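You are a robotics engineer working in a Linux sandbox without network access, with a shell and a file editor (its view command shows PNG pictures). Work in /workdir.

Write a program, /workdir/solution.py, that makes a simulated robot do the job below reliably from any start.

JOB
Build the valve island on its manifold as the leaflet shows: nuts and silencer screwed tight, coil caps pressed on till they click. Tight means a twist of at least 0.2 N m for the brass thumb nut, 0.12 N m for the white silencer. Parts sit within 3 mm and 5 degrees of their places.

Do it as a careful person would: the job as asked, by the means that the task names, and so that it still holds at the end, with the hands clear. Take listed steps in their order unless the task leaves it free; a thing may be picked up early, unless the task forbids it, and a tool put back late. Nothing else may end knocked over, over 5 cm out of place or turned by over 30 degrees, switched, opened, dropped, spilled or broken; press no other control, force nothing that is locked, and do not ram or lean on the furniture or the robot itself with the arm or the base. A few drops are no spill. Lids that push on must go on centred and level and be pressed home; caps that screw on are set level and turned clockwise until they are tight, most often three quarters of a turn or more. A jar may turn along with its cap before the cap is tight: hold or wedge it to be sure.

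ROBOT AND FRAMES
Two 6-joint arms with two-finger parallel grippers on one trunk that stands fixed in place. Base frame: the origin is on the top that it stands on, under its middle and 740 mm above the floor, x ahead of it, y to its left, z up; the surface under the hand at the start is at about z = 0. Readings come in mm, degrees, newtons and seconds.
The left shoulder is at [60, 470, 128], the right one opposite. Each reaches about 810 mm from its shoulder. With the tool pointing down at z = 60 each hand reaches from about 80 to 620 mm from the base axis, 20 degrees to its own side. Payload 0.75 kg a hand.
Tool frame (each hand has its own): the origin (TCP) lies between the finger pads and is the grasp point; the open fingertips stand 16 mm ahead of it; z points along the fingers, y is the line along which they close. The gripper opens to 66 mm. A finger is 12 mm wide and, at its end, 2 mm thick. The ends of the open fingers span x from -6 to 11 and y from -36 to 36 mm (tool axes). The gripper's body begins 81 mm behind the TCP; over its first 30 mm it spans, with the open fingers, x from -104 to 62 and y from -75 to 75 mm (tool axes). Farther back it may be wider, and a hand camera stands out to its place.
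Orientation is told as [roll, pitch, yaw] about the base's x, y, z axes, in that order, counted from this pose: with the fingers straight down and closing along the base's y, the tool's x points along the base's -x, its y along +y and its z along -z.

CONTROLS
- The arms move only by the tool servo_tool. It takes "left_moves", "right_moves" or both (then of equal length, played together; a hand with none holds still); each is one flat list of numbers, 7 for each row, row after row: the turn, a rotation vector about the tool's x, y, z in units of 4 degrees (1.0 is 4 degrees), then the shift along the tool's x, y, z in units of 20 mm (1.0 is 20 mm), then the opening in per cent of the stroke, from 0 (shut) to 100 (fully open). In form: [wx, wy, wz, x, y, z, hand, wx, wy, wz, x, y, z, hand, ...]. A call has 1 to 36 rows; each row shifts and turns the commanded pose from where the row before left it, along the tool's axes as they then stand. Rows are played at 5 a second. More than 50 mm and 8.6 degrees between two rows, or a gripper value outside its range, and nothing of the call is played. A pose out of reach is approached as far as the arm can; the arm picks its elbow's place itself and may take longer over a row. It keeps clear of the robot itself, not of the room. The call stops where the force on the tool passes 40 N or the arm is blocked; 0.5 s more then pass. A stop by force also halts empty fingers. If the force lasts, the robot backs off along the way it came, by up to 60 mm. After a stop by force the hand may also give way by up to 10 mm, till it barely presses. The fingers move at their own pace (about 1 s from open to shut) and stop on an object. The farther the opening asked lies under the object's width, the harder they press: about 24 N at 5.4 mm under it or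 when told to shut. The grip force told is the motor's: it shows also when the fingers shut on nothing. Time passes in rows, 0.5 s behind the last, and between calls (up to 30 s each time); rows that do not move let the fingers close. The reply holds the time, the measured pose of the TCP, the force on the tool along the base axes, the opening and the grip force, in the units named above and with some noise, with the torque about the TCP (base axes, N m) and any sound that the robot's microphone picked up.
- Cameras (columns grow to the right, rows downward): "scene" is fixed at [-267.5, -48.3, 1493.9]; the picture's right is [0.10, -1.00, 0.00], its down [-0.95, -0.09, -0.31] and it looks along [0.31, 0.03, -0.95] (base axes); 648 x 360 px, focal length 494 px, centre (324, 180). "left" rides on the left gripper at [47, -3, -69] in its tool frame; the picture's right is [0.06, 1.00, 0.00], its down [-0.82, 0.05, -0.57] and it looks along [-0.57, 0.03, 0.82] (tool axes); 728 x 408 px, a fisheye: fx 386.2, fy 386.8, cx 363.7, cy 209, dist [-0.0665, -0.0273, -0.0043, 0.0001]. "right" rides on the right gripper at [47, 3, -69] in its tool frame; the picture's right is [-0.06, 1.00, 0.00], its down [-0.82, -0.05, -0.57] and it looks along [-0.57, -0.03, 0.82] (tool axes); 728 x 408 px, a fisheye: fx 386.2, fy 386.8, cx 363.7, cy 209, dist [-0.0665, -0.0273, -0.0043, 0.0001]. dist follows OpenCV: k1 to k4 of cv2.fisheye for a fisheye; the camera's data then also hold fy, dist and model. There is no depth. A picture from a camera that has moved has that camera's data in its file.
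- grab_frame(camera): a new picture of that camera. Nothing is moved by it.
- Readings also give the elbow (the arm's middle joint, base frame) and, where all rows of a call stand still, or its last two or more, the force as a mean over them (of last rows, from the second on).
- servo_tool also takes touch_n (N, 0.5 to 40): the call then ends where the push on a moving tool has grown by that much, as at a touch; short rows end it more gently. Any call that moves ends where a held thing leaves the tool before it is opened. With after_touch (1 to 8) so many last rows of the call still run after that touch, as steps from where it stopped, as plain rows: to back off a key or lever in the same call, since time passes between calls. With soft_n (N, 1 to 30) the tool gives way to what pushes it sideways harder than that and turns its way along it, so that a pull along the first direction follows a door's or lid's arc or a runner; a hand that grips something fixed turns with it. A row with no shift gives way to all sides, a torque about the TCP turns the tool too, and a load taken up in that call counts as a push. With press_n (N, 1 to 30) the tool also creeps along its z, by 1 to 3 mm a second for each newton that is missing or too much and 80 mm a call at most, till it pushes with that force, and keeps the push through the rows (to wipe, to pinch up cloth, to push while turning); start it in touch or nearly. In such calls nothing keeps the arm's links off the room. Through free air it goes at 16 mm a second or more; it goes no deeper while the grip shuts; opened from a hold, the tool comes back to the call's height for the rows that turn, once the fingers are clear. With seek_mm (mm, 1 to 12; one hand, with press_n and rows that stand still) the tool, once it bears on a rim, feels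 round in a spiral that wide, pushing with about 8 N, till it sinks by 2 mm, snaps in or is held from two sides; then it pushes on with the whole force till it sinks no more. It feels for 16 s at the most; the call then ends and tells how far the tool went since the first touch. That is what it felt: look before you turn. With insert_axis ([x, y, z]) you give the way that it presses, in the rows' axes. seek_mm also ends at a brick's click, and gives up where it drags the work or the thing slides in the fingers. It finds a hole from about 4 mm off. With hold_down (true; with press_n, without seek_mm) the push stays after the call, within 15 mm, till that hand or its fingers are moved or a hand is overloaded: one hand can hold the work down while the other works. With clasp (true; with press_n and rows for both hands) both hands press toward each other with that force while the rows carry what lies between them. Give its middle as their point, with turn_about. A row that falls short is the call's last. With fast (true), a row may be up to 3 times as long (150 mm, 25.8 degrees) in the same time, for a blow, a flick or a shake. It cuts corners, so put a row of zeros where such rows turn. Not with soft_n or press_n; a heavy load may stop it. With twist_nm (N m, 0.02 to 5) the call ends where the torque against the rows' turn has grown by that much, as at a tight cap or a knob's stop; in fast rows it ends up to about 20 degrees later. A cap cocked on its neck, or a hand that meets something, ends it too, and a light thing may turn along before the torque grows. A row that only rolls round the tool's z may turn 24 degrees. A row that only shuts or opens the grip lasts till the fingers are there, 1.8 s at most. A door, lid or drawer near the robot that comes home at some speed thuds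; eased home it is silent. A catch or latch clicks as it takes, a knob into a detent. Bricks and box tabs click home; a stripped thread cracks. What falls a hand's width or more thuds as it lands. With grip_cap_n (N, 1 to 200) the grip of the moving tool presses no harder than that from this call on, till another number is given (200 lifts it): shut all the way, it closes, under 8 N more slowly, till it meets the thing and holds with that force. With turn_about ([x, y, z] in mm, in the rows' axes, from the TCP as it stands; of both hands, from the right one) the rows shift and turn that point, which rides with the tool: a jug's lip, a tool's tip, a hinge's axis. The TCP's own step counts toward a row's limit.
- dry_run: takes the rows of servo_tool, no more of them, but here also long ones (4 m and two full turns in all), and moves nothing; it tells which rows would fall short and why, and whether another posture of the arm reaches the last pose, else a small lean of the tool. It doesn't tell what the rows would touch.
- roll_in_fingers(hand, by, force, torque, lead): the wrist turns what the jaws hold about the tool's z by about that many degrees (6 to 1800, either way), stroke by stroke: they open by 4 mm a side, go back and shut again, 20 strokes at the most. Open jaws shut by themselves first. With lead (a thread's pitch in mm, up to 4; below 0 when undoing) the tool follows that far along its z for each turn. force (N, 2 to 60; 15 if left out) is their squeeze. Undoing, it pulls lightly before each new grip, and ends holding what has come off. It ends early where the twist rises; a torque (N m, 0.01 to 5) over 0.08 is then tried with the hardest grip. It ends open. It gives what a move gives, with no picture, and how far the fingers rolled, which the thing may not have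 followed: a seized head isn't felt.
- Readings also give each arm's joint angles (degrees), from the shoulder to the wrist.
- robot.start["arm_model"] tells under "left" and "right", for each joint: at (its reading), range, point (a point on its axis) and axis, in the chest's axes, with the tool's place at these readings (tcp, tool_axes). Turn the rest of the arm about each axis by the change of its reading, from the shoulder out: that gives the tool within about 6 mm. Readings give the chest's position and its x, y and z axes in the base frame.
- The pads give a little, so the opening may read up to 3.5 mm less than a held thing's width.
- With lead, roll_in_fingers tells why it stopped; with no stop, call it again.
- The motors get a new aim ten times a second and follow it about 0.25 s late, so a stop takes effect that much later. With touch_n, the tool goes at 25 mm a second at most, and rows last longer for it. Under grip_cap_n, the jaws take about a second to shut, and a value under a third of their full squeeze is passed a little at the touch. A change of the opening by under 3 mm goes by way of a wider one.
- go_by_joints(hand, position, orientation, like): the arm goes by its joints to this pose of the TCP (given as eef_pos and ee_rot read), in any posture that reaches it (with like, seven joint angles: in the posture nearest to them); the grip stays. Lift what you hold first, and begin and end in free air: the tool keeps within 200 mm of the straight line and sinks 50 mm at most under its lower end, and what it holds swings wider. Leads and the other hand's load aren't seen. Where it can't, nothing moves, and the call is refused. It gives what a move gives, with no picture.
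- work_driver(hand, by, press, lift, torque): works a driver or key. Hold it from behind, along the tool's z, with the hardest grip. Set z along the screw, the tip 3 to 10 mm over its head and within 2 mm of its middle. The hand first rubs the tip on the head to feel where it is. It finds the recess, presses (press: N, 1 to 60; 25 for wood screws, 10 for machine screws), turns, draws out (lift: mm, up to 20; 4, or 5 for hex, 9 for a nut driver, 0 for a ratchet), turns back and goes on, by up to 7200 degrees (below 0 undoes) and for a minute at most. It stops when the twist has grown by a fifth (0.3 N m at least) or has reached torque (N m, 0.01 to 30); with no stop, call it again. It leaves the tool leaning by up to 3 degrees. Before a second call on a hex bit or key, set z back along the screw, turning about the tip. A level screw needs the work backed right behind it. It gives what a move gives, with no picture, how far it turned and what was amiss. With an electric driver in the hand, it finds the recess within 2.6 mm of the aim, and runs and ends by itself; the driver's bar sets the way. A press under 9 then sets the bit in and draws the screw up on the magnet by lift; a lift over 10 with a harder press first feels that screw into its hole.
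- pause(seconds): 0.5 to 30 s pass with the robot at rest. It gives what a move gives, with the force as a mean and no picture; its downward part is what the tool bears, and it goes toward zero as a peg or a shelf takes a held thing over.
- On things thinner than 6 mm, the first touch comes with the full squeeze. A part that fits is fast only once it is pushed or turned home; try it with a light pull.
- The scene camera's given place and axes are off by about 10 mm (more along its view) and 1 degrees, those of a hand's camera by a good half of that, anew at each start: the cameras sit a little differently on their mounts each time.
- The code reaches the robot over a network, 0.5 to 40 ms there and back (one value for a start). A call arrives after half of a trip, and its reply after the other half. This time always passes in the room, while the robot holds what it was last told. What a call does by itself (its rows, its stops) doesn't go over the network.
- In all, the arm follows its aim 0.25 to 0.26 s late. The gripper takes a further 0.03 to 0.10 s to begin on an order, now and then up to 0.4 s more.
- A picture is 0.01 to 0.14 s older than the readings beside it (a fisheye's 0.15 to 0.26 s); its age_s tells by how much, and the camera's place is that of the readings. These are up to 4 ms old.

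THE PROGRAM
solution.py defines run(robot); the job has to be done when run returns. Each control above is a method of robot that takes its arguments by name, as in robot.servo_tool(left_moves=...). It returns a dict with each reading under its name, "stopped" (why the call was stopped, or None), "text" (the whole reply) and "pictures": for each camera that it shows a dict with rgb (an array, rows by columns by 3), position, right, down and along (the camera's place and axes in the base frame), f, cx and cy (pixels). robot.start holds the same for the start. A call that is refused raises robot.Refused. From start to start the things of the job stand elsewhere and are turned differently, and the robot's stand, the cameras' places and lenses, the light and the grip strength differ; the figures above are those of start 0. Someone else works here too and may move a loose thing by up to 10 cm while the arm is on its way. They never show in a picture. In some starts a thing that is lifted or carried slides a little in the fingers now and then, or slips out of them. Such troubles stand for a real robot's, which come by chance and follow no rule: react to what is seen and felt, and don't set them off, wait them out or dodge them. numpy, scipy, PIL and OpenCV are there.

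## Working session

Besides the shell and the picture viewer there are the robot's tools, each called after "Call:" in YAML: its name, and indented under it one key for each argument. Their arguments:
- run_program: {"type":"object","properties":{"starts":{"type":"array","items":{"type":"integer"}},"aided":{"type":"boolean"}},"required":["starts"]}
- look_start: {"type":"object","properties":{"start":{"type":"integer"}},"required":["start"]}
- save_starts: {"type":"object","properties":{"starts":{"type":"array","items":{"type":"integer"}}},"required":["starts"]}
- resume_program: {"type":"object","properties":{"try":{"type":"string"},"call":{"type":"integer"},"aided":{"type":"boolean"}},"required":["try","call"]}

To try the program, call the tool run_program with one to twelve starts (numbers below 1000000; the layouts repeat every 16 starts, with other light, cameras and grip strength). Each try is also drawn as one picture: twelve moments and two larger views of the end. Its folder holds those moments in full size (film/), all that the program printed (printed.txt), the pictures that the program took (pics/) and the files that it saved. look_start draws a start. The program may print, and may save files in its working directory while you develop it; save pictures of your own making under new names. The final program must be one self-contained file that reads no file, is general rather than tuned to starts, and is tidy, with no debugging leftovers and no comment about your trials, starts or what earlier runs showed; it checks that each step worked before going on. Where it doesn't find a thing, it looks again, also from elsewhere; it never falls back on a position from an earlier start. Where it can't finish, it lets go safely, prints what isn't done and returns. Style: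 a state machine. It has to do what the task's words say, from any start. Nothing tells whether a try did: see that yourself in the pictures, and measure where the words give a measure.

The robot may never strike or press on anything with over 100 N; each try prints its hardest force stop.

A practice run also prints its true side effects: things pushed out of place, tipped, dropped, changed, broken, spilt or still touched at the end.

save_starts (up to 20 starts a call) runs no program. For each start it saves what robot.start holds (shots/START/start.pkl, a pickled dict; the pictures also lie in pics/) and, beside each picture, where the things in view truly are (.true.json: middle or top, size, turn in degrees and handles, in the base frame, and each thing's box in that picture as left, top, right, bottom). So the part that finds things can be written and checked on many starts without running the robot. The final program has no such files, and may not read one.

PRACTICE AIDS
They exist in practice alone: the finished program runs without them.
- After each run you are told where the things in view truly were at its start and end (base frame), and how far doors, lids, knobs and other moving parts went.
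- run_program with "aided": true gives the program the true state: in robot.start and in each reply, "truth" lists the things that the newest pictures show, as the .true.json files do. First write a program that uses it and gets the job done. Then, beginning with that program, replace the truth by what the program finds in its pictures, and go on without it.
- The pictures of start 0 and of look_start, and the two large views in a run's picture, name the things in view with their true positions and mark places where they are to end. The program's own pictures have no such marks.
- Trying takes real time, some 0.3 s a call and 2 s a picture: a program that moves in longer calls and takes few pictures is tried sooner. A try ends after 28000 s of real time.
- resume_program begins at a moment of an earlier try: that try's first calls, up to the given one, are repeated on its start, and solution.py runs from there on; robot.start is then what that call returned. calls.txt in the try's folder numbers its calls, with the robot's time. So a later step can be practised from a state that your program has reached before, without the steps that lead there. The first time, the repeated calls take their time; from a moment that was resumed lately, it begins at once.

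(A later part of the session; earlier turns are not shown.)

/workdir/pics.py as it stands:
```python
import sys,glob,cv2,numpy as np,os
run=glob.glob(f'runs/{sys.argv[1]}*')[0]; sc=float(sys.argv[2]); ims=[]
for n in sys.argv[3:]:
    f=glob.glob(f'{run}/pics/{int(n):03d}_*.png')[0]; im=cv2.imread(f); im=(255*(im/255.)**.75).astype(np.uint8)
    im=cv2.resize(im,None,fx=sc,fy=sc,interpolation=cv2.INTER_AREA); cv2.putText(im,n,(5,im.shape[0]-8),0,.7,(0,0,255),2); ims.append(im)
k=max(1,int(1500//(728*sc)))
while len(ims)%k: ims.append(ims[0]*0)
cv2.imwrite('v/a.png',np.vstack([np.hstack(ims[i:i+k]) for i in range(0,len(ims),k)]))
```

Call:
run_program:
  starts: [192,193,194,195,196,197,198,199,200,201,202,203]
  aided: false

```text
start 192: the program ran to its end; ended at 1141 s after 628 calls; force stops 0; side effects: none; picture: runs/037_start192/film.png
truly, at the start (base frame, mm): green seal plate middle [330.0, 339.0, 16.0], turned -90.0 degrees; blue valve middle [70.0, 313.0, 32.0], turned 109.0 degrees; black coil middle [291.0, -343.0, 15.0], turned 10.0 degrees; green seal plate middle [330.0, 283.0, 16.0], turned -90.0 degrees; silver valve middle [227.0, 413.0, 32.0], turned 80.0 degrees; black coil middle [493.0, -496.0, 15.0], turned -58.0 degrees; green seal plate middle [330.0, 227.0, 16.0], turned -90.0 degrees; silver valve middle [441.0, 239.0, 32.0], turned -48.0 degrees; black coil middle [389.0, -185.0, 15.0], turned -174.0 degrees; green seal plate middle [330.0, 171.0, 16.0], turned -90.0 degrees; blue valve middle [174.0, 288.0, 32.0], turned -130.0 degrees; black coil middle [339.0, -256.0, 15.0], turned 134.0 degrees; clamp bar middle [140.0, -10.0, 10.0], turned -112.0 degrees; yellow coil cap middle [44.0, -281.0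, 7.0], turned -60.0 degrees; yellow coil cap middle [479.0, -297.0, 7.0], turned -78.0 degrees; yellow coil cap middle [204.0, -302.0, 7.0], turned 70.0 degrees
truly, at the end (base frame, mm): green seal plate middle [269.0, -127.0, 34.0], turned -89.0 degrees; blue valve middle [270.0, -127.0, 67.0], turned -90.0 degrees; black coil middle [291.0, -343.0, 15.0], turned 10.0 degrees; green seal plate middle [271.0, -79.0, 34.0], turned -90.0 degrees; silver valve middle [270.0, -78.0, 67.0], turned -90.0 degrees; black coil middle [493.0, -496.0, 15.0], turned -58.0 degrees; green seal plate middle [271.0, -32.0, 34.0], turned -90.0 degrees; silver valve middle [270.0, -31.0, 67.0], turned -90.0 degrees; black coil middle [389.0, -185.0, 15.0], turned -174.0 degrees; blue valve middle [270.0, 17.0, 67.0], turned -90.0 degrees; black coil middle [339.0, -256.0, 15.0], turned 134.0 degrees; clamp bar middle [248.0, -55.0, 63.0], turned -90.0 degrees; yellow coil cap middle [44.0, -281.0, 7.0], turned -60.0 degrees; yellow coil cap middle [479.0, -297.0, 7.0], turned -78.0 degrees; yellow coil cap middle [204.0, -302.0, 7.0], turned 70.0 degrees; yellow coil cap middle [374.0, -506.0, 7.0], turned -50.0 degrees
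Trouble: stopped in row 12 (left hand): the held thing left the tool; the commanded pose is now the measured one
Trouble: the fingers missed the brass nut
The brass nut does not sit on its seat.
Trouble: no brass nut can be taken
Trouble: no brass nut can be taken
Trouble: no brass nut can be taken
Trouble: no brass nut can be taken
Trouble: no brass nut can be taken
Trouble: no brass nut can be taken
Not done: brass nut, silencer, coil, coil, coil, coil, coil cap, coil cap, coil cap, coil cap

start 193: the program ran to its end; ended at 1696 s after 1019 calls; force stops 0; side effects: none; picture: runs/037_start193/film.png
truly, at the start (base frame, mm): green seal plate middle [430.0, 339.0, 16.0], turned -90.0 degrees; blue valve middle [264.0, 356.0, 32.0], turned 154.0 degrees; black coil middle [277.0, -204.0, 15.0], turned 93.0 degrees; green seal plate middle [430.0, 283.0, 16.0], turned -90.0 degrees; silver valve middle [266.0, 248.0, 32.0], turned -13.0 degrees; black coil middle [302.0, -155.0, 15.0], turned 81.0 degrees; green seal plate middle [430.0, 227.0, 16.0], turned -90.0 degrees; silver valve middle [451.0, -25.0, 32.0], turned -92.0 degrees; black coil middle [204.0, -296.0, 15.0], turned 175.0 degrees; green seal plate middle [429.0, 169.0, 16.0], turned -96.0 degrees; blue valve middle [551.0, 291.0, 32.0], turned 122.0 degrees; black coil middle [260.0, -390.0, 15.0], turned -68.0 degrees; clamp bar middle [213.0, -17.0, 4.0], turned -91.0 degrees; yellow coil cap middle [121.0, 7.0, 7.0], turned 137.0 degrees; yellow coil cap middle [164.0, -101.0, 7.0], turned -174.0 degrees; yellow coil cap middle [387.0, -354.0, 7.0], turned 4.0 degrees
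truly, at the end (base frame, mm): green seal plate middle [370.0, -127.0, 34.0], turned -90.0 degrees; blue valve middle [371.0, -127.0, 67.0], turned -90.0 degrees; black coil middle [382.0, 18.0, 74.0], turned -90.0 degrees; green seal plate middle [370.0, -79.0, 34.0], turned -90.0 degrees; silver valve middle [370.0, -79.0, 67.0], turned -90.0 degrees; black coil middle [383.0, -126.0, 74.0], turned -91.0 degrees; silver valve middle [370.0, -31.0, 67.0], turned -90.0 degrees; black coil middle [382.0, -31.0, 74.0], turned -90.0 degrees; green seal plate middle [369.0, 18.0, 34.0], turned -90.0 degrees; blue valve middle [370.0, 17.0, 67.0], turned -90.0 degrees; black coil middle [382.0, -79.0, 74.0], turned -90.0 degrees; clamp bar middle [348.0, -55.0, 63.0], turned -90.0 degrees; yellow coil cap middle [388.0, -127.0, 97.0], turned 137.0 degrees; yellow coil cap middle [387.0, 17.0, 97.0], turned -174.0 degrees; yellow coil cap middle [387.0, -79.0, 97.0], turned 5.0 degrees; yellow coil cap middle [387.0, -30.0, 97.0], turned 132.0 degrees
Trouble: stopped in row 9 (right hand): the held thing left the tool; the commanded pose is now the measured one
The valve island is built.

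start 194: the program ran to its end; ended at 1608 s after 934 calls; force stops 0; side effects: none; picture: runs/037_start194/film.png
truly, at the start (base frame, mm): green seal plate middle [428.0, 386.0, 16.0], turned -89.0 degrees; blue valve middle [453.0, 495.0, 32.0], turned -131.0 degrees; black coil middle [303.0, -382.0, 15.0], turned -57.0 degrees; green seal plate middle [431.0, 329.0, 16.0], turned -90.0 degrees; silver valve middle [191.0, 391.0, 32.0], turned -59.0 degrees; black coil middle [413.0, -287.0, 15.0], turned 29.0 degrees; green seal plate middle [430.0, 271.0, 16.0], turned -86.0 degrees; silver valve middle [163.0, 182.0, 32.0], turned 83.0 degrees; black coil middle [110.0, -77.0, 15.0], turned -3.0 degrees; green seal plate middle [430.0, 221.0, 16.0], turned -90.0 degrees; blue valve middle [244.0, 291.0, 32.0], turned -47.0 degrees; black coil middle [557.0, -397.0, 15.0], turned 2.0 degrees; clamp bar middle [232.0, 14.0, 12.0], turned -88.0 degrees; yellow coil cap middle [231.0, -301.0, 7.0], turned -57.0 degrees; yellow coil cap middle [283.0, -141.0, 7.0], turned -69.0 degrees; yellow coil cap middle [388.0, -346.0, 7.0], turned 55.0 degrees
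truly, at the end (base frame, mm): green seal plate middle [370.0, -76.0, 34.0], turned -90.0 degrees; blue valve middle [370.0, -77.0, 67.0], turned -90.0 degrees; black coil middle [381.0, -29.0, 74.0], turned -90.0 degrees; green seal plate middle [371.0, -30.0, 34.0], turned -90.0 degrees; silver valve middle [370.0, -29.0, 67.0], turned -90.0 degrees; black coil middle [381.0, 19.0, 74.0], turned -90.0 degrees; green seal plate middle [369.0, 19.0, 34.0], turned -90.0 degrees; silver valve middle [370.0, 19.0, 67.0], turned -90.0 degrees; black coil middle [382.0, 68.0, 74.0], turned -90.0 degrees; blue valve middle [370.0, 67.0, 67.0], turned -90.0 degrees; black coil middle [381.0, -77.0, 74.0], turned -90.0 degrees; clamp bar middle [348.0, -5.0, 63.0], turned -90.0 degrees; yellow coil cap middle [387.0, -29.0, 97.0], turned -57.0 degrees; yellow coil cap middle [387.0, 19.0, 97.0], turned -38.0 degrees; yellow coil cap middle [387.0, -77.0, 97.0], turned 55.0 degrees; yellow coil cap middle [387.0, 67.0, 97.0], turned 178.0 degrees
Trouble: stopped in row 9 (left hand): the held thing left the tool; the commanded pose is now the measured one
The valve island is built.

start 195: the program ran to its end; ended at 1617 s after 950 calls; force stops 0; side effects: none; picture: runs/037_start195/film.png
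truly, at the start (base frame, mm): green seal plate middle [430.0, 439.0, 16.0], turned -90.0 degrees; blue valve middle [320.0, 363.0, 32.0], turned 84.0 degrees; black coil middle [338.0, -123.0, 15.0], turned 175.0 degrees; green seal plate middle [429.0, 387.0, 16.0], turned -90.0 degrees; silver valve middle [188.0, 358.0, 32.0], turned -47.0 degrees; black coil middle [103.0, -271.0, 15.0], turned 96.0 degrees; green seal plate middle [430.0, 327.0, 16.0], turned -90.0 degrees; silver valve middle [166.0, 124.0, 32.0], turned 140.0 degrees; black coil middle [436.0, -125.0, 15.0], turned 144.0 degrees; green seal plate middle [429.0, 271.0, 16.0], turned -96.0 degrees; blue valve middle [551.0, 464.0, 32.0], turned 49.0 degrees; black coil middle [244.0, -373.0, 15.0], turned 31.0 degrees; clamp bar middle [267.0, 25.0, 10.0], turned -102.0 degrees; yellow coil cap middle [317.0, -267.0, 7.0], turned 121.0 degrees; yellow coil cap middle [166.0, -31.0, 7.0], turned -147.0 degrees; yellow coil cap middle [415.0, -472.0, 7.0], turned -104.0 degrees
truly, at the end (base frame, mm): green seal plate middle [371.0, -27.0, 34.0], turned -90.0 degrees; blue valve middle [370.0, 117.0, 67.0], turned -90.0 degrees; black coil middle [382.0, 117.0, 74.0], turned -90.0 degrees; green seal plate middle [371.0, 21.0, 34.0], turned -90.0 degrees; silver valve middle [370.0, 21.0, 67.0], turned -90.0 degrees; black coil middle [382.0, 69.0, 74.0], turned -90.0 degrees; silver valve middle [370.0, 69.0, 67.0], turned -90.0 degrees; black coil middle [382.0, -27.0, 74.0], turned -90.0 degrees; green seal plate middle [370.0, 117.0, 34.0], turned -90.0 degrees; blue valve middle [370.0, -27.0, 67.0], turned -90.0 degrees; black coil middle [381.0, 21.0, 74.0], turned -90.0 degrees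; clamp bar middle [348.0, 46.0, 63.0], turned 90.0 degrees; yellow coil cap middle [387.0, 21.0, 97.0], turned 151.0 degrees; yellow coil cap middle [387.0, 117.0, 97.0], turned -148.0 degrees; yellow coil cap middle [387.0, -27.0, 97.0], turned -104.0 degrees; yellow coil cap middle [387.0, 69.0, 97.0], turned -162.0 degrees
Trouble: stopped in row 17 (right hand): the held thing left the tool; the commanded pose is now the measured one
Trouble: the fingers missed the brass nut
The valve island is built.

start 196: the program ran to its end; ended at 1635 s after 925 calls; force stops 0; side effects: none; picture: runs/037_start196/film.png
truly, at the start (base frame, mm): green seal plate middle [429.0, 385.0, 16.0], turned -92.0 degrees; blue valve middle [265.0, 428.0, 32.0], turned -127.0 degrees; black coil middle [469.0, -150.0, 15.0], turned -165.0 degrees; green seal plate middle [431.0, 321.0, 16.0], turned -92.0 degrees; silver valve middle [514.0, 379.0, 32.0], turned -154.0 degrees; black coil middle [193.0, -127.0, 15.0], turned -112.0 degrees; green seal plate middle [430.0, 277.0, 16.0], turned -90.0 degrees; silver valve middle [166.0, 157.0, 32.0], turned 24.0 degrees; black coil middle [145.0, -320.0, 15.0], turned -35.0 degrees; green seal plate middle [430.0, 221.0, 16.0], turned -90.0 degrees; blue valve middle [451.0, 45.0, 32.0], turned -96.0 degrees; black coil middle [369.0, -255.0, 15.0], turned -14.0 degrees; clamp bar middle [280.0, -28.0, 8.0], turned -96.0 degrees; yellow coil cap middle [329.0, -340.0, 7.0], turned 5.0 degrees; yellow coil cap middle [396.0, -455.0, 7.0], turned -92.0 degrees; yellow coil cap middle [426.0, -211.0, 7.0], turned 49.0 degrees
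truly, at the end (base frame, mm): green seal plate middle [370.0, -77.0, 34.0], turned -90.0 degrees; blue valve middle [370.0, 67.0, 67.0], turned -89.0 degrees; black coil middle [382.0, -76.0, 74.0], turned -90.0 degrees; green seal plate middle [371.0, -30.0, 34.0], turned -90.0 degrees; silver valve middle [370.0, -29.0, 67.0], turned -90.0 degrees; black coil middle [382.0, 67.0, 74.0], turned -90.0 degrees; silver valve middle [370.0, 19.0, 67.0], turned -90.0 degrees; black coil middle [382.0, -29.0, 74.0], turned -91.0 degrees; blue valve middle [370.0, -77.0, 67.0], turned -90.0 degrees; black coil middle [382.0, 19.0, 74.0], turned -89.0 degrees; clamp bar middle [348.0, -4.0, 63.0], turned -90.0 degrees; yellow coil cap middle [387.0, 19.0, 97.0], turned 35.0 degrees; yellow coil cap middle [387.0, -29.0, 97.0], turned -122.0 degrees; yellow coil cap middle [387.0, 67.0, 97.0], turned 50.0 degrees; yellow coil cap middle [387.0, -77.0, 97.0], turned -116.0 degrees; brass thumb nut middle [348.0, 115.0, 74.0], turned -71.0 degrees
The valve island is built.

start 197: the program ran to its end; ended at 1524 s after 847 calls; force stops 0; side effects: none; picture: runs/037_start197/film.png
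truly, at the start (base frame, mm): green seal plate middle [430.0, 439.0, 16.0], turned -90.0 degrees; blue valve middle [221.0, 238.0, 32.0], turned 115.0 degrees; black coil middle [170.0, 144.0, 15.0], turned 161.0 degrees; green seal plate middle [430.0, 383.0, 16.0], turned -90.0 degrees; silver valve middle [309.0, 473.0, 32.0], turned 152.0 degrees; black coil middle [313.0, -147.0, 15.0], turned 79.0 degrees; green seal plate middle [430.0, 327.0, 16.0], turned -90.0 degrees; silver valve middle [156.0, 18.0, 32.0], turned 117.0 degrees; black coil middle [437.0, -94.0, 15.0], turned -108.0 degrees; green seal plate middle [430.0, 271.0, 16.0], turned -90.0 degrees; blue valve middle [191.0, 319.0, 32.0], turned -70.0 degrees; black coil middle [413.0, -161.0, 15.0], turned -114.0 degrees; clamp bar middle [254.0, 42.0, 12.0], turned -95.0 degrees; yellow coil cap middle [483.0, 140.0, 7.0], turned 132.0 degrees; yellow coil cap middle [620.0, -147.0, 7.0], turned 130.0 degrees; yellow coil cap middle [299.0, -411.0, 7.0], turned -158.0 degrees
truly, at the end (base frame, mm): green seal plate middle [370.0, -26.0, 34.0], turned -90.0 degrees; blue valve middle [370.0, 117.0, 67.0], turned -90.0 degrees; black coil middle [382.0, 116.0, 74.0], turned -90.0 degrees; green seal plate middle [370.0, 20.0, 34.0], turned -90.0 degrees; silver valve middle [370.0, 21.0, 67.0], turned -90.0 degrees; black coil middle [381.0, 20.0, 74.0], turned -90.0 degrees; silver valve middle [370.0, 69.0, 67.0], turned -89.0 degrees; black coil middle [381.0, 70.0, 74.0], turned -89.0 degrees; green seal plate middle [370.0, 116.0, 34.0], turned -90.0 degrees; blue valve middle [370.0, -27.0, 67.0], turned -90.0 degrees; black coil middle [382.0, -27.0, 74.0], turned -90.0 degrees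; clamp bar middle [348.0, 46.0, 63.0], turned -90.0 degrees; yellow coil cap middle [387.0, 117.0, 97.0], turned 72.0 degrees; yellow coil cap middle [387.0, -27.0, 97.0], turned 130.0 degrees; yellow coil cap middle [387.0, 21.0, 97.0], turned -128.0 degrees; yellow coil cap middle [387.0, 69.0, 97.0], turned 133.0 degrees
The valve island is built.

start 198: the program ran to its end; ended at 2254 s after 1372 calls; force stops 0; side effects: none; picture: runs/037_start198/film.png
truly, at the start (base frame, mm): green seal plate middle [430.0, 432.0, 16.0], turned -90.0 degrees; blue valve middle [239.0, 354.0, 32.0], turned 56.0 degrees; black coil middle [367.0, -173.0, 15.0], turned -109.0 degrees; green seal plate middle [430.0, 383.0, 16.0], turned -90.0 degrees; silver valve middle [267.0, 442.0, 32.0], turned -9.0 degrees; black coil middle [438.0, -212.0, 15.0], turned -14.0 degrees; green seal plate middle [430.0, 327.0, 16.0], turned -90.0 degrees; silver valve middle [466.0, 172.0, 32.0], turned -18.0 degrees; black coil middle [313.0, -281.0, 15.0], turned 6.0 degrees; green seal plate middle [430.0, 271.0, 16.0], turned -90.0 degrees; blue valve middle [329.0, 293.0, 32.0], turned 105.0 degrees; black coil middle [128.0, -366.0, 15.0], turned 90.0 degrees; clamp bar middle [236.0, 63.0, 12.0], turned -90.0 degrees; yellow coil cap middle [391.0, -357.0, 7.0], turned -106.0 degrees; yellow coil cap middle [240.0, -320.0, 7.0], turned -110.0 degrees; yellow coil cap middle [450.0, 67.0, 7.0], turned -26.0 degrees
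truly, at the end (base frame, mm): green seal plate middle [371.0, -28.0, 34.0], turned -90.0 degrees; blue valve middle [370.0, -27.0, 67.0], turned -90.0 degrees; black coil middle [382.0, 116.0, 74.0], turned -89.0 degrees; green seal plate middle [371.0, 20.0, 34.0], turned -90.0 degrees; silver valve middle [370.0, 21.0, 67.0], turned -90.0 degrees; black coil middle [382.0, 69.0, 74.0], turned -90.0 degrees; silver valve middle [370.0, 68.0, 67.0], turned -90.0 degrees; black coil middle [382.0, 20.0, 74.0], turned -90.0 degrees; blue valve middle [370.0, 117.0, 67.0], turned -90.0 degrees; black coil middle [382.0, -27.0, 74.0], turned -90.0 degrees; clamp bar middle [347.0, 45.0, 63.0], turned 90.0 degrees; yellow coil cap middle [387.0, -27.0, 97.0], turned -136.0 degrees; yellow coil cap middle [387.0, 21.0, 97.0], turned -81.0 degrees; yellow coil cap middle [387.0, 117.0, 97.0], turned 153.0 degrees; yellow coil cap middle [387.0, 68.0, 97.0], turned -142.0 degrees; brass thumb nut middle [348.0, 165.0, 74.0], turned 110.0 degrees
Trouble: stopped in row 11 (right hand): the held thing left the tool; the commanded pose is now the measured one
Trouble: no coil can be taken
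Trouble: the fingers missed the coil
The valve island is built.

start 199: the program ran to its end; ended at 1533 s after 872 calls; force stops 0; side effects: none; picture: runs/037_start199/film.png
truly, at the start (base frame, mm): green seal plate middle [380.0, 389.0, 16.0], turned -90.0 degrees; blue valve middle [100.0, 56.0, 32.0], turned -140.0 degrees; black coil middle [206.0, -499.0, 15.0], turned 46.0 degrees; green seal plate middle [380.0, 341.0, 16.0], turned -89.0 degrees; silver valve middle [259.0, 227.0, 32.0], turned -144.0 degrees; black coil middle [518.0, -186.0, 15.0], turned -123.0 degrees; green seal plate middle [377.0, 275.0, 16.0], turned -89.0 degrees; silver valve middle [75.0, 170.0, 32.0], turned -117.0 degrees; black coil middle [243.0, -252.0, 15.0], turned -12.0 degrees; green seal plate middle [380.0, 221.0, 16.0], turned -90.0 degrees; blue valve middle [282.0, 442.0, 32.0], turned 31.0 degrees; black coil middle [266.0, -373.0, 15.0], turned -64.0 degrees; clamp bar middle [197.0, -6.0, 12.0], turned -88.0 degrees; yellow coil cap middle [388.0, -273.0, 7.0], turned 82.0 degrees; yellow coil cap middle [108.0, -210.0, 7.0], turned 53.0 degrees; yellow coil cap middle [236.0, -314.0, 7.0], turned -124.0 degrees
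truly, at the end (base frame, mm): green seal plate middle [320.0, -76.0, 34.0], turned 90.0 degrees; blue valve middle [320.0, -77.0, 67.0], turned -90.0 degrees; black coil middle [331.0, -77.0, 74.0], turned -91.0 degrees; green seal plate middle [321.0, -29.0, 34.0], turned -90.0 degrees; silver valve middle [320.0, -29.0, 67.0], turned -90.0 degrees; black coil middle [332.0, 67.0, 74.0], turned -90.0 degrees; silver valve middle [320.0, 19.0, 67.0], turned -90.0 degrees; black coil middle [331.0, 19.0, 74.0], turned -91.0 degrees; blue valve middle [320.0, 67.0, 67.0], turned -90.0 degrees; black coil middle [331.0, -29.0, 74.0], turned -90.0 degrees; clamp bar middle [298.0, -5.0, 63.0], turned -90.0 degrees; yellow coil cap middle [337.0, 67.0, 97.0], turned 141.0 degrees; yellow coil cap middle [337.0, 19.0, 97.0], turned 54.0 degrees; yellow coil cap middle [337.0, -29.0, 97.0], turned -122.0 degrees; yellow coil cap middle [337.0, -77.0, 97.0], turned 104.0 degrees; brass thumb nut middle [298.0, 115.0, 74.0], turned -143.0 degrees
The valve island is built.

start 200: the program ran to its end; ended at 1637 s after 946 calls; force stops 0; side effects: none; picture: runs/037_start200/film.png
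truly, at the start (base frame, mm): green seal plate middle [430.0, 339.0, 16.0], turned -90.0 degrees; blue valve middle [174.0, 102.0, 32.0], turned -72.0 degrees; black coil middle [536.0, -526.0, 15.0], turned -20.0 degrees; green seal plate middle [430.0, 283.0, 16.0], turned -90.0 degrees; silver valve middle [340.0, 240.0, 32.0], turned 146.0 degrees; black coil middle [500.0, -390.0, 15.0], turned 58.0 degrees; green seal plate middle [429.0, 216.0, 16.0], turned -89.0 degrees; silver valve middle [342.0, 328.0, 32.0], turned -167.0 degrees; black coil middle [308.0, -199.0, 15.0], turned -151.0 degrees; green seal plate middle [430.0, 171.0, 16.0], turned -90.0 degrees; blue valve middle [242.0, 413.0, 32.0], turned -91.0 degrees; black coil middle [179.0, -123.0, 15.0], turned -74.0 degrees; clamp bar middle [257.0, -38.0, 12.0], turned -89.0 degrees; yellow coil cap middle [436.0, -88.0, 7.0], turned -48.0 degrees; yellow coil cap middle [466.0, -199.0, 7.0], turned 177.0 degrees; yellow coil cap middle [452.0, -250.0, 7.0], turned 117.0 degrees
truly, at the end (base frame, mm): green seal plate middle [369.0, -128.0, 34.0], turned 90.0 degrees; blue valve middle [370.0, 17.0, 67.0], turned -90.0 degrees; black coil middle [381.0, -79.0, 74.0], turned -90.0 degrees; green seal plate middle [369.0, -80.0, 34.0], turned -90.0 degrees; silver valve middle [370.0, -31.0, 67.0], turned -90.0 degrees; black coil middle [382.0, -31.0, 74.0], turned -90.0 degrees; green seal plate middle [371.0, -31.0, 34.0], turned -90.0 degrees; silver valve middle [370.0, -79.0, 67.0], turned -90.0 degrees; black coil middle [382.0, -127.0, 74.0], turned -90.0 degrees; green seal plate middle [370.0, 17.0, 34.0], turned -90.0 degrees; blue valve middle [370.0, -127.0, 67.0], turned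 -90.0 degrees; black coil middle [382.0, 16.0, 74.0], turned -90.0 degrees; clamp bar middle [347.0, -54.0, 63.0], turned 90.0 degrees; yellow coil cap middle [387.0, -79.0, 97.0], turned 112.0 degrees; yellow coil cap middle [387.0, 17.0, 97.0], turned 148.0 degrees; yellow coil cap middle [387.0, -31.0, 97.0], turned 118.0 degrees
Trouble: stopped in row 14 (left hand): the held thing left the tool; the commanded pose is now the measured one
Trouble: stopped in row 4 (left hand): the held thing left the tool; the commanded pose is now the measured one
Trouble: stopped in row 1 (left hand): the held thing left the tool; the commanded pose is now the measured one
The valve island is built.

start 201: the program ran to its end; ended at 1727 s after 986 calls; force stops 0; side effects: none; picture: runs/037_start201/film.png
truly, at the start (base frame, mm): green seal plate middle [430.0, 439.0, 16.0], turned -90.0 degrees; blue valve middle [278.0, 309.0, 32.0], turned 174.0 degrees; black coil middle [195.0, -291.0, 15.0], turned -173.0 degrees; green seal plate middle [430.0, 375.0, 16.0], turned -91.0 degrees; silver valve middle [311.0, 478.0, 32.0], turned -133.0 degrees; black coil middle [184.0, -93.0, 15.0], turned 147.0 degrees; green seal plate middle [430.0, 327.0, 16.0], turned -90.0 degrees; silver valve middle [178.0, 162.0, 32.0], turned 115.0 degrees; black coil middle [354.0, -167.0, 15.0], turned -176.0 degrees; green seal plate middle [430.0, 271.0, 16.0], turned -90.0 degrees; blue valve middle [145.0, 258.0, 32.0], turned -5.0 degrees; black coil middle [547.0, -259.0, 15.0], turned 13.0 degrees; clamp bar middle [299.0, -33.0, 4.0], turned -83.0 degrees; yellow coil cap middle [489.0, -408.0, 7.0], turned -12.0 degrees; yellow coil cap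 middle [562.0, -335.0, 7.0], turned -68.0 degrees; yellow coil cap middle [315.0, 156.0, 7.0], turned -127.0 degrees
truly, at the end (base frame, mm): green seal plate middle [371.0, -28.0, 34.0], turned -90.0 degrees; blue valve middle [370.0, 117.0, 67.0], turned -90.0 degrees; black coil middle [382.0, -26.0, 74.0], turned -90.0 degrees; green seal plate middle [371.0, 21.0, 34.0], turned -90.0 degrees; silver valve middle [370.0, 21.0, 67.0], turned -90.0 degrees; black coil middle [382.0, 117.0, 74.0], turned -90.0 degrees; silver valve middle [370.0, 69.0, 67.0], turned -90.0 degrees; black coil middle [382.0, 69.0, 74.0], turned -90.0 degrees; blue valve middle [370.0, -26.0, 67.0], turned -90.0 degrees; black coil middle [382.0, 21.0, 74.0], turned -90.0 degrees; clamp bar middle [347.0, 46.0, 63.0], turned 90.0 degrees; yellow coil cap middle [387.0, 21.0, 97.0], turned 18.0 degrees; yellow coil cap middle [387.0, 69.0, 97.0], turned -158.0 degrees; yellow coil cap middle [387.0, -26.0, 97.0], turned -124.0 degrees; yellow coil cap middle [387.0, 117.0, 97.0], turned -151.0 degrees; brass thumb nut middle [348.0, 165.0, 74.0], turned -85.0 degrees
Trouble: stopped in row 6 (left hand): the held thing left the tool; the commanded pose is now the measured one
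The valve island is built.

start 202: the program ran to its end; ended at 1960 s after 1124 calls; force stops 0; side effects: none; picture: runs/037_start202/film.png
truly, at the start (base frame, mm): green seal plate middle [330.0, 339.0, 16.0], turned -90.0 degrees; blue valve middle [90.0, 267.0, 32.0], turned 148.0 degrees; black coil middle [341.0, -164.0, 15.0], turned -92.0 degrees; green seal plate middle [330.0, 283.0, 16.0], turned -90.0 degrees; silver valve middle [171.0, 350.0, 32.0], turned -178.0 degrees; black coil middle [280.0, -441.0, 15.0], turned -12.0 degrees; green seal plate middle [331.0, 230.0, 16.0], turned -87.0 degrees; silver valve middle [351.0, 84.0, 32.0], turned 161.0 degrees; black coil middle [2.0, -301.0, 15.0], turned 88.0 degrees; green seal plate middle [330.0, 171.0, 16.0], turned -90.0 degrees; blue valve middle [232.0, 386.0, 32.0], turned -31.0 degrees; black coil middle [211.0, -399.0, 15.0], turned 35.0 degrees; clamp bar middle [141.0, -53.0, 12.0], turned -88.0 degrees; yellow coil cap middle [77.0, -129.0, 7.0], turned 138.0 degrees; yellow coil cap middle [297.0, -346.0, 7.0], turned 171.0 degrees; yellow coil cap middle [196.0, -184.0, 7.0], turned -78.0 degrees
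truly, at the end (base frame, mm): green seal plate middle [270.0, -127.0, 34.0], turned -90.0 degrees; blue valve middle [270.0, 17.0, 67.0], turned -90.0 degrees; black coil middle [282.0, 17.0, 74.0], turned -89.0 degrees; silver valve middle [270.0, -79.0, 67.0], turned -90.0 degrees; black coil middle [282.0, -126.0, 74.0], turned -90.0 degrees; silver valve middle [270.0, -31.0, 67.0], turned -90.0 degrees; black coil middle [281.0, -78.0, 74.0], turned -90.0 degrees; blue valve middle [270.0, -126.0, 67.0], turned -90.0 degrees; black coil middle [283.0, -30.0, 74.0], turned -90.0 degrees; clamp bar middle [248.0, -56.0, 63.0], turned -90.0 degrees; yellow coil cap middle [287.0, -31.0, 97.0], turned 137.0 degrees; yellow coil cap middle [287.0, -79.0, 97.0], turned 171.0 degrees; yellow coil cap middle [287.0, 17.0, 97.0], turned -78.0 degrees; yellow coil cap middle [287.0, -126.0, 97.0], turned 26.0 degrees; brass thumb nut middle [248.0, 65.0, 74.0], turned -123.0 degrees; brass thumb nut middle [248.0, -175.0, 74.0], turned -29.0 degrees
Trouble: stopped in row 12 (right hand): the held thing left the tool; the commanded pose is now the measured one
Trouble: stopped in row 9 (right hand): the held thing left the tool; the commanded pose is now the measured one
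The valve island is built.

start 203: the program ran to its end; ended at 1451 s after 840 calls; force stops 0; side effects: none; picture: runs/037_start203/film.png
truly, at the start (base frame, mm): green seal plate middle [430.0, 339.0, 16.0], turned -90.0 degrees; blue valve middle [330.0, 382.0, 32.0], turned 84.0 degrees; black coil middle [275.0, -358.0, 15.0], turned 158.0 degrees; green seal plate middle [430.0, 283.0, 16.0], turned -90.0 degrees; silver valve middle [457.0, 50.0, 32.0], turned -70.0 degrees; black coil middle [449.0, -171.0, 15.0], turned 118.0 degrees; green seal plate middle [430.0, 227.0, 16.0], turned -90.0 degrees; silver valve middle [277.0, 261.0, 32.0], turned 69.0 degrees; black coil middle [403.0, -300.0, 15.0], turned 119.0 degrees; green seal plate middle [430.0, 171.0, 16.0], turned -90.0 degrees; blue valve middle [578.0, 220.0, 32.0], turned -102.0 degrees; black coil middle [543.0, -510.0, 15.0], turned -31.0 degrees; clamp bar middle [281.0, -129.0, 6.0], turned -72.0 degrees; yellow coil cap middle [323.0, -470.0, 7.0], turned -88.0 degrees; yellow coil cap middle [351.0, -401.0, 7.0], turned 151.0 degrees; yellow coil cap middle [104.0, -267.0, 7.0], turned 135.0 degrees
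truly, at the end (base frame, mm): green seal plate middle [370.0, -127.0, 34.0], turned -90.0 degrees; blue valve middle [370.0, 17.0, 67.0], turned -90.0 degrees; black coil middle [382.0, -31.0, 74.0], turned -91.0 degrees; green seal plate middle [371.0, -78.0, 34.0], turned -90.0 degrees; silver valve middle [370.0, -31.0, 67.0], turned -90.0 degrees; black coil middle [382.0, -78.0, 74.0], turned -90.0 degrees; green seal plate middle [371.0, -32.0, 34.0], turned -90.0 degrees; silver valve middle [370.0, -79.0, 67.0], turned -90.0 degrees; black coil middle [382.0, 17.0, 74.0], turned -90.0 degrees; blue valve middle [370.0, -127.0, 67.0], turned -90.0 degrees; black coil middle [382.0, -127.0, 74.0], turned -90.0 degrees; clamp bar middle [349.0, -55.0, 63.0], turned 90.0 degrees; yellow coil cap middle [387.0, -127.0, 97.0], turned -88.0 degrees; yellow coil cap middle [387.0, -79.0, 97.0], turned 151.0 degrees; yellow coil cap middle [387.0, -31.0, 97.0], turned 134.0 degrees; yellow coil cap middle [387.0, 17.0, 97.0], turned 43.0 degrees
The valve island is built.
```

```bash
cd /workdir; ls runs/037_start192/pics | grep png | tail -48 | tr '\n' ' '; echo; awk '{printf "%s:%.1f%s ", $1, $2-p, substr($4,1,1); p=$2}' runs/037_start192/calls.txt | tr ' ' '\n' | sed -n 480,630p | tr '\n' ' '
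```

```text
400_left.png 403_left.png 407_left.png 413_right.png 423_right.png 431_right.png 434_right.png 440_left.png 444_left.png 447_left.png 457_left.png 467_left.png 471_left.png 480_left.png 547_left.png 553_right.png 563_right.png 577_right.png 580_right.png 583_right.png 586_right.png 590_right.png 593_right.png 596_right.png 599_right.png 602_right.png 605_right.png 608_right.png 614_right.png 617_right.png 620_right.png 623_right.png 629_right.png 632_right.png 635_right.png 638_right.png 643_right.png 647_right.png 650_right.png 653_right.png 658_right.png 661_right.png 664_right.png 667_right.png 673_right.png 676_right.png 679_right.png 682_right.png 
480:1.3s 481:7.1s 482:1.7s 483:3.5s 484:2.4s 485:1.5s 486:0.9s 487:0.7g 488:1.3s 489:1.2s 490:1.3s 491:1.1s 492:1.1s 493:1.1s 494:1.1s 495:1.3s 496:1.5s 497:0.0g 498:0.3d 499:1.0s 500:3.3s 501:1.0s 502:3.5s 503:0.0g 504:0.8g 505:1.3s 506:1.9s 507:2.1s 508:1.5s 509:1.3s 510:1.8s 511:4.9s 512:0.0g 513:2.3s 514:2.3s 515:1.1s 516:1.3s 517:0.7s 518:1.3s 519:1.2s 520:2.3s 521:2.7s 522:2.1s 523:1.5s 524:1.3s 525:2.1s 526:0.0g 527:1.0s 528:2.0s 529:0.0g 530:1.0s 531:2.2s 532:0.0g 533:1.1s 534:5.7s 535:0.0g 536:0.9s 537:6.0s 538:0.0g 539:0.9s 540:2.3s 541:0.0g 542:1.0s 543:2.9s 544:0.0g 545:2.8s 546:2.8s 547:0.0g 548:0.9s 549:5.9s 550:0.1g 551:0.9s 552:2.3s 553:0.0g 554:0.9s 555:3.0s 556:0.0g 557:31.1s 558:1.5s 559:0.9s 560:2.5s 561:0.0g 562:1.0s 563:5.9s 564:0.0g 565:1.0s 566:2.3s 567:0.0g 568:0.9s 569:2.9s 570:0.0g 571:26.0s 572:1.5s 573:0.9s 574:2.5s 575:0.0g 576:1.0s 577:5.9s 578:0.0g 579:1.0s 580:2.3s 581:0.0g 582:0.9s 583:2.9s 584:0.0g 585:26.5s 586:1.5s 587:1.0s 588:2.5s 589:0.0g 590:1.0s 591:5.9s 592:0.0g 593:0.9s 594:2.3s 595:0.0g 596:1.0s 597:2.9s 598:0.0g 599:26.9s 600:1.5s 601:0.9s 602:2.5s 603:0.0g 604:1.0s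 605:5.9s 606:0.0g 607:1.0s 608:2.3s 609:0.0g 610:0.9s 611:3.0s 612:0.0g 613:25.8s 614:1.5s 615:0.9s 616:2.5s 617:0.0g 618:1.0s 619:5.9s 620:0.0g 621:1.0s 622:2.3s 623:0.0g 624:0.9s 625:3.1s 626:0.1g 627:27.5s 628:2.7s 
```

View /workdir/runs/037_start192/film.png

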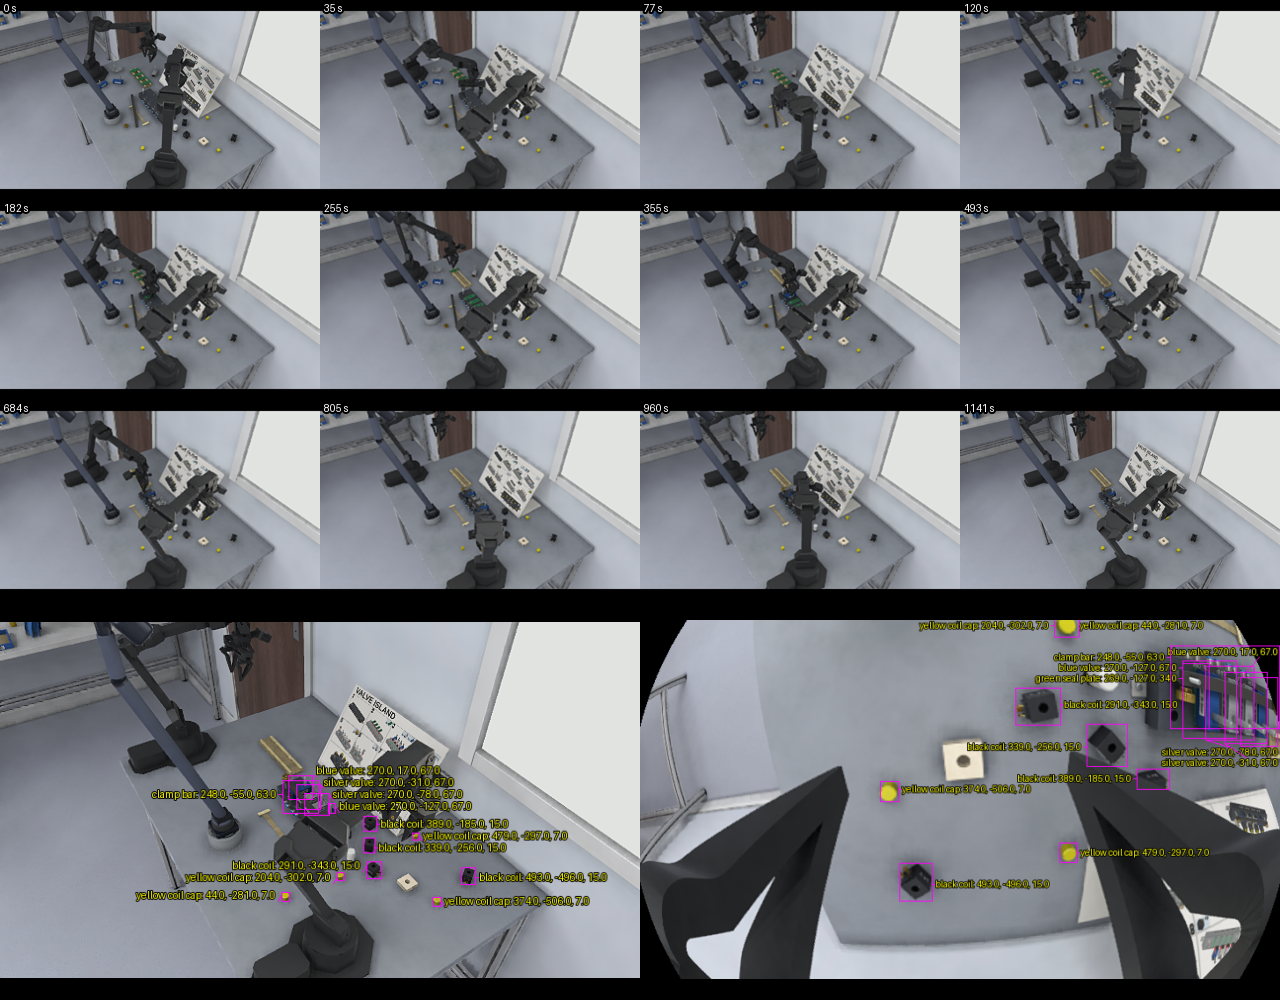

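```bash
cd /workdir; python3 pics.py 037_start192 0.68 553 563 577 580 583 586 590 593 596 599 602 605
```

```text
(no output)
```

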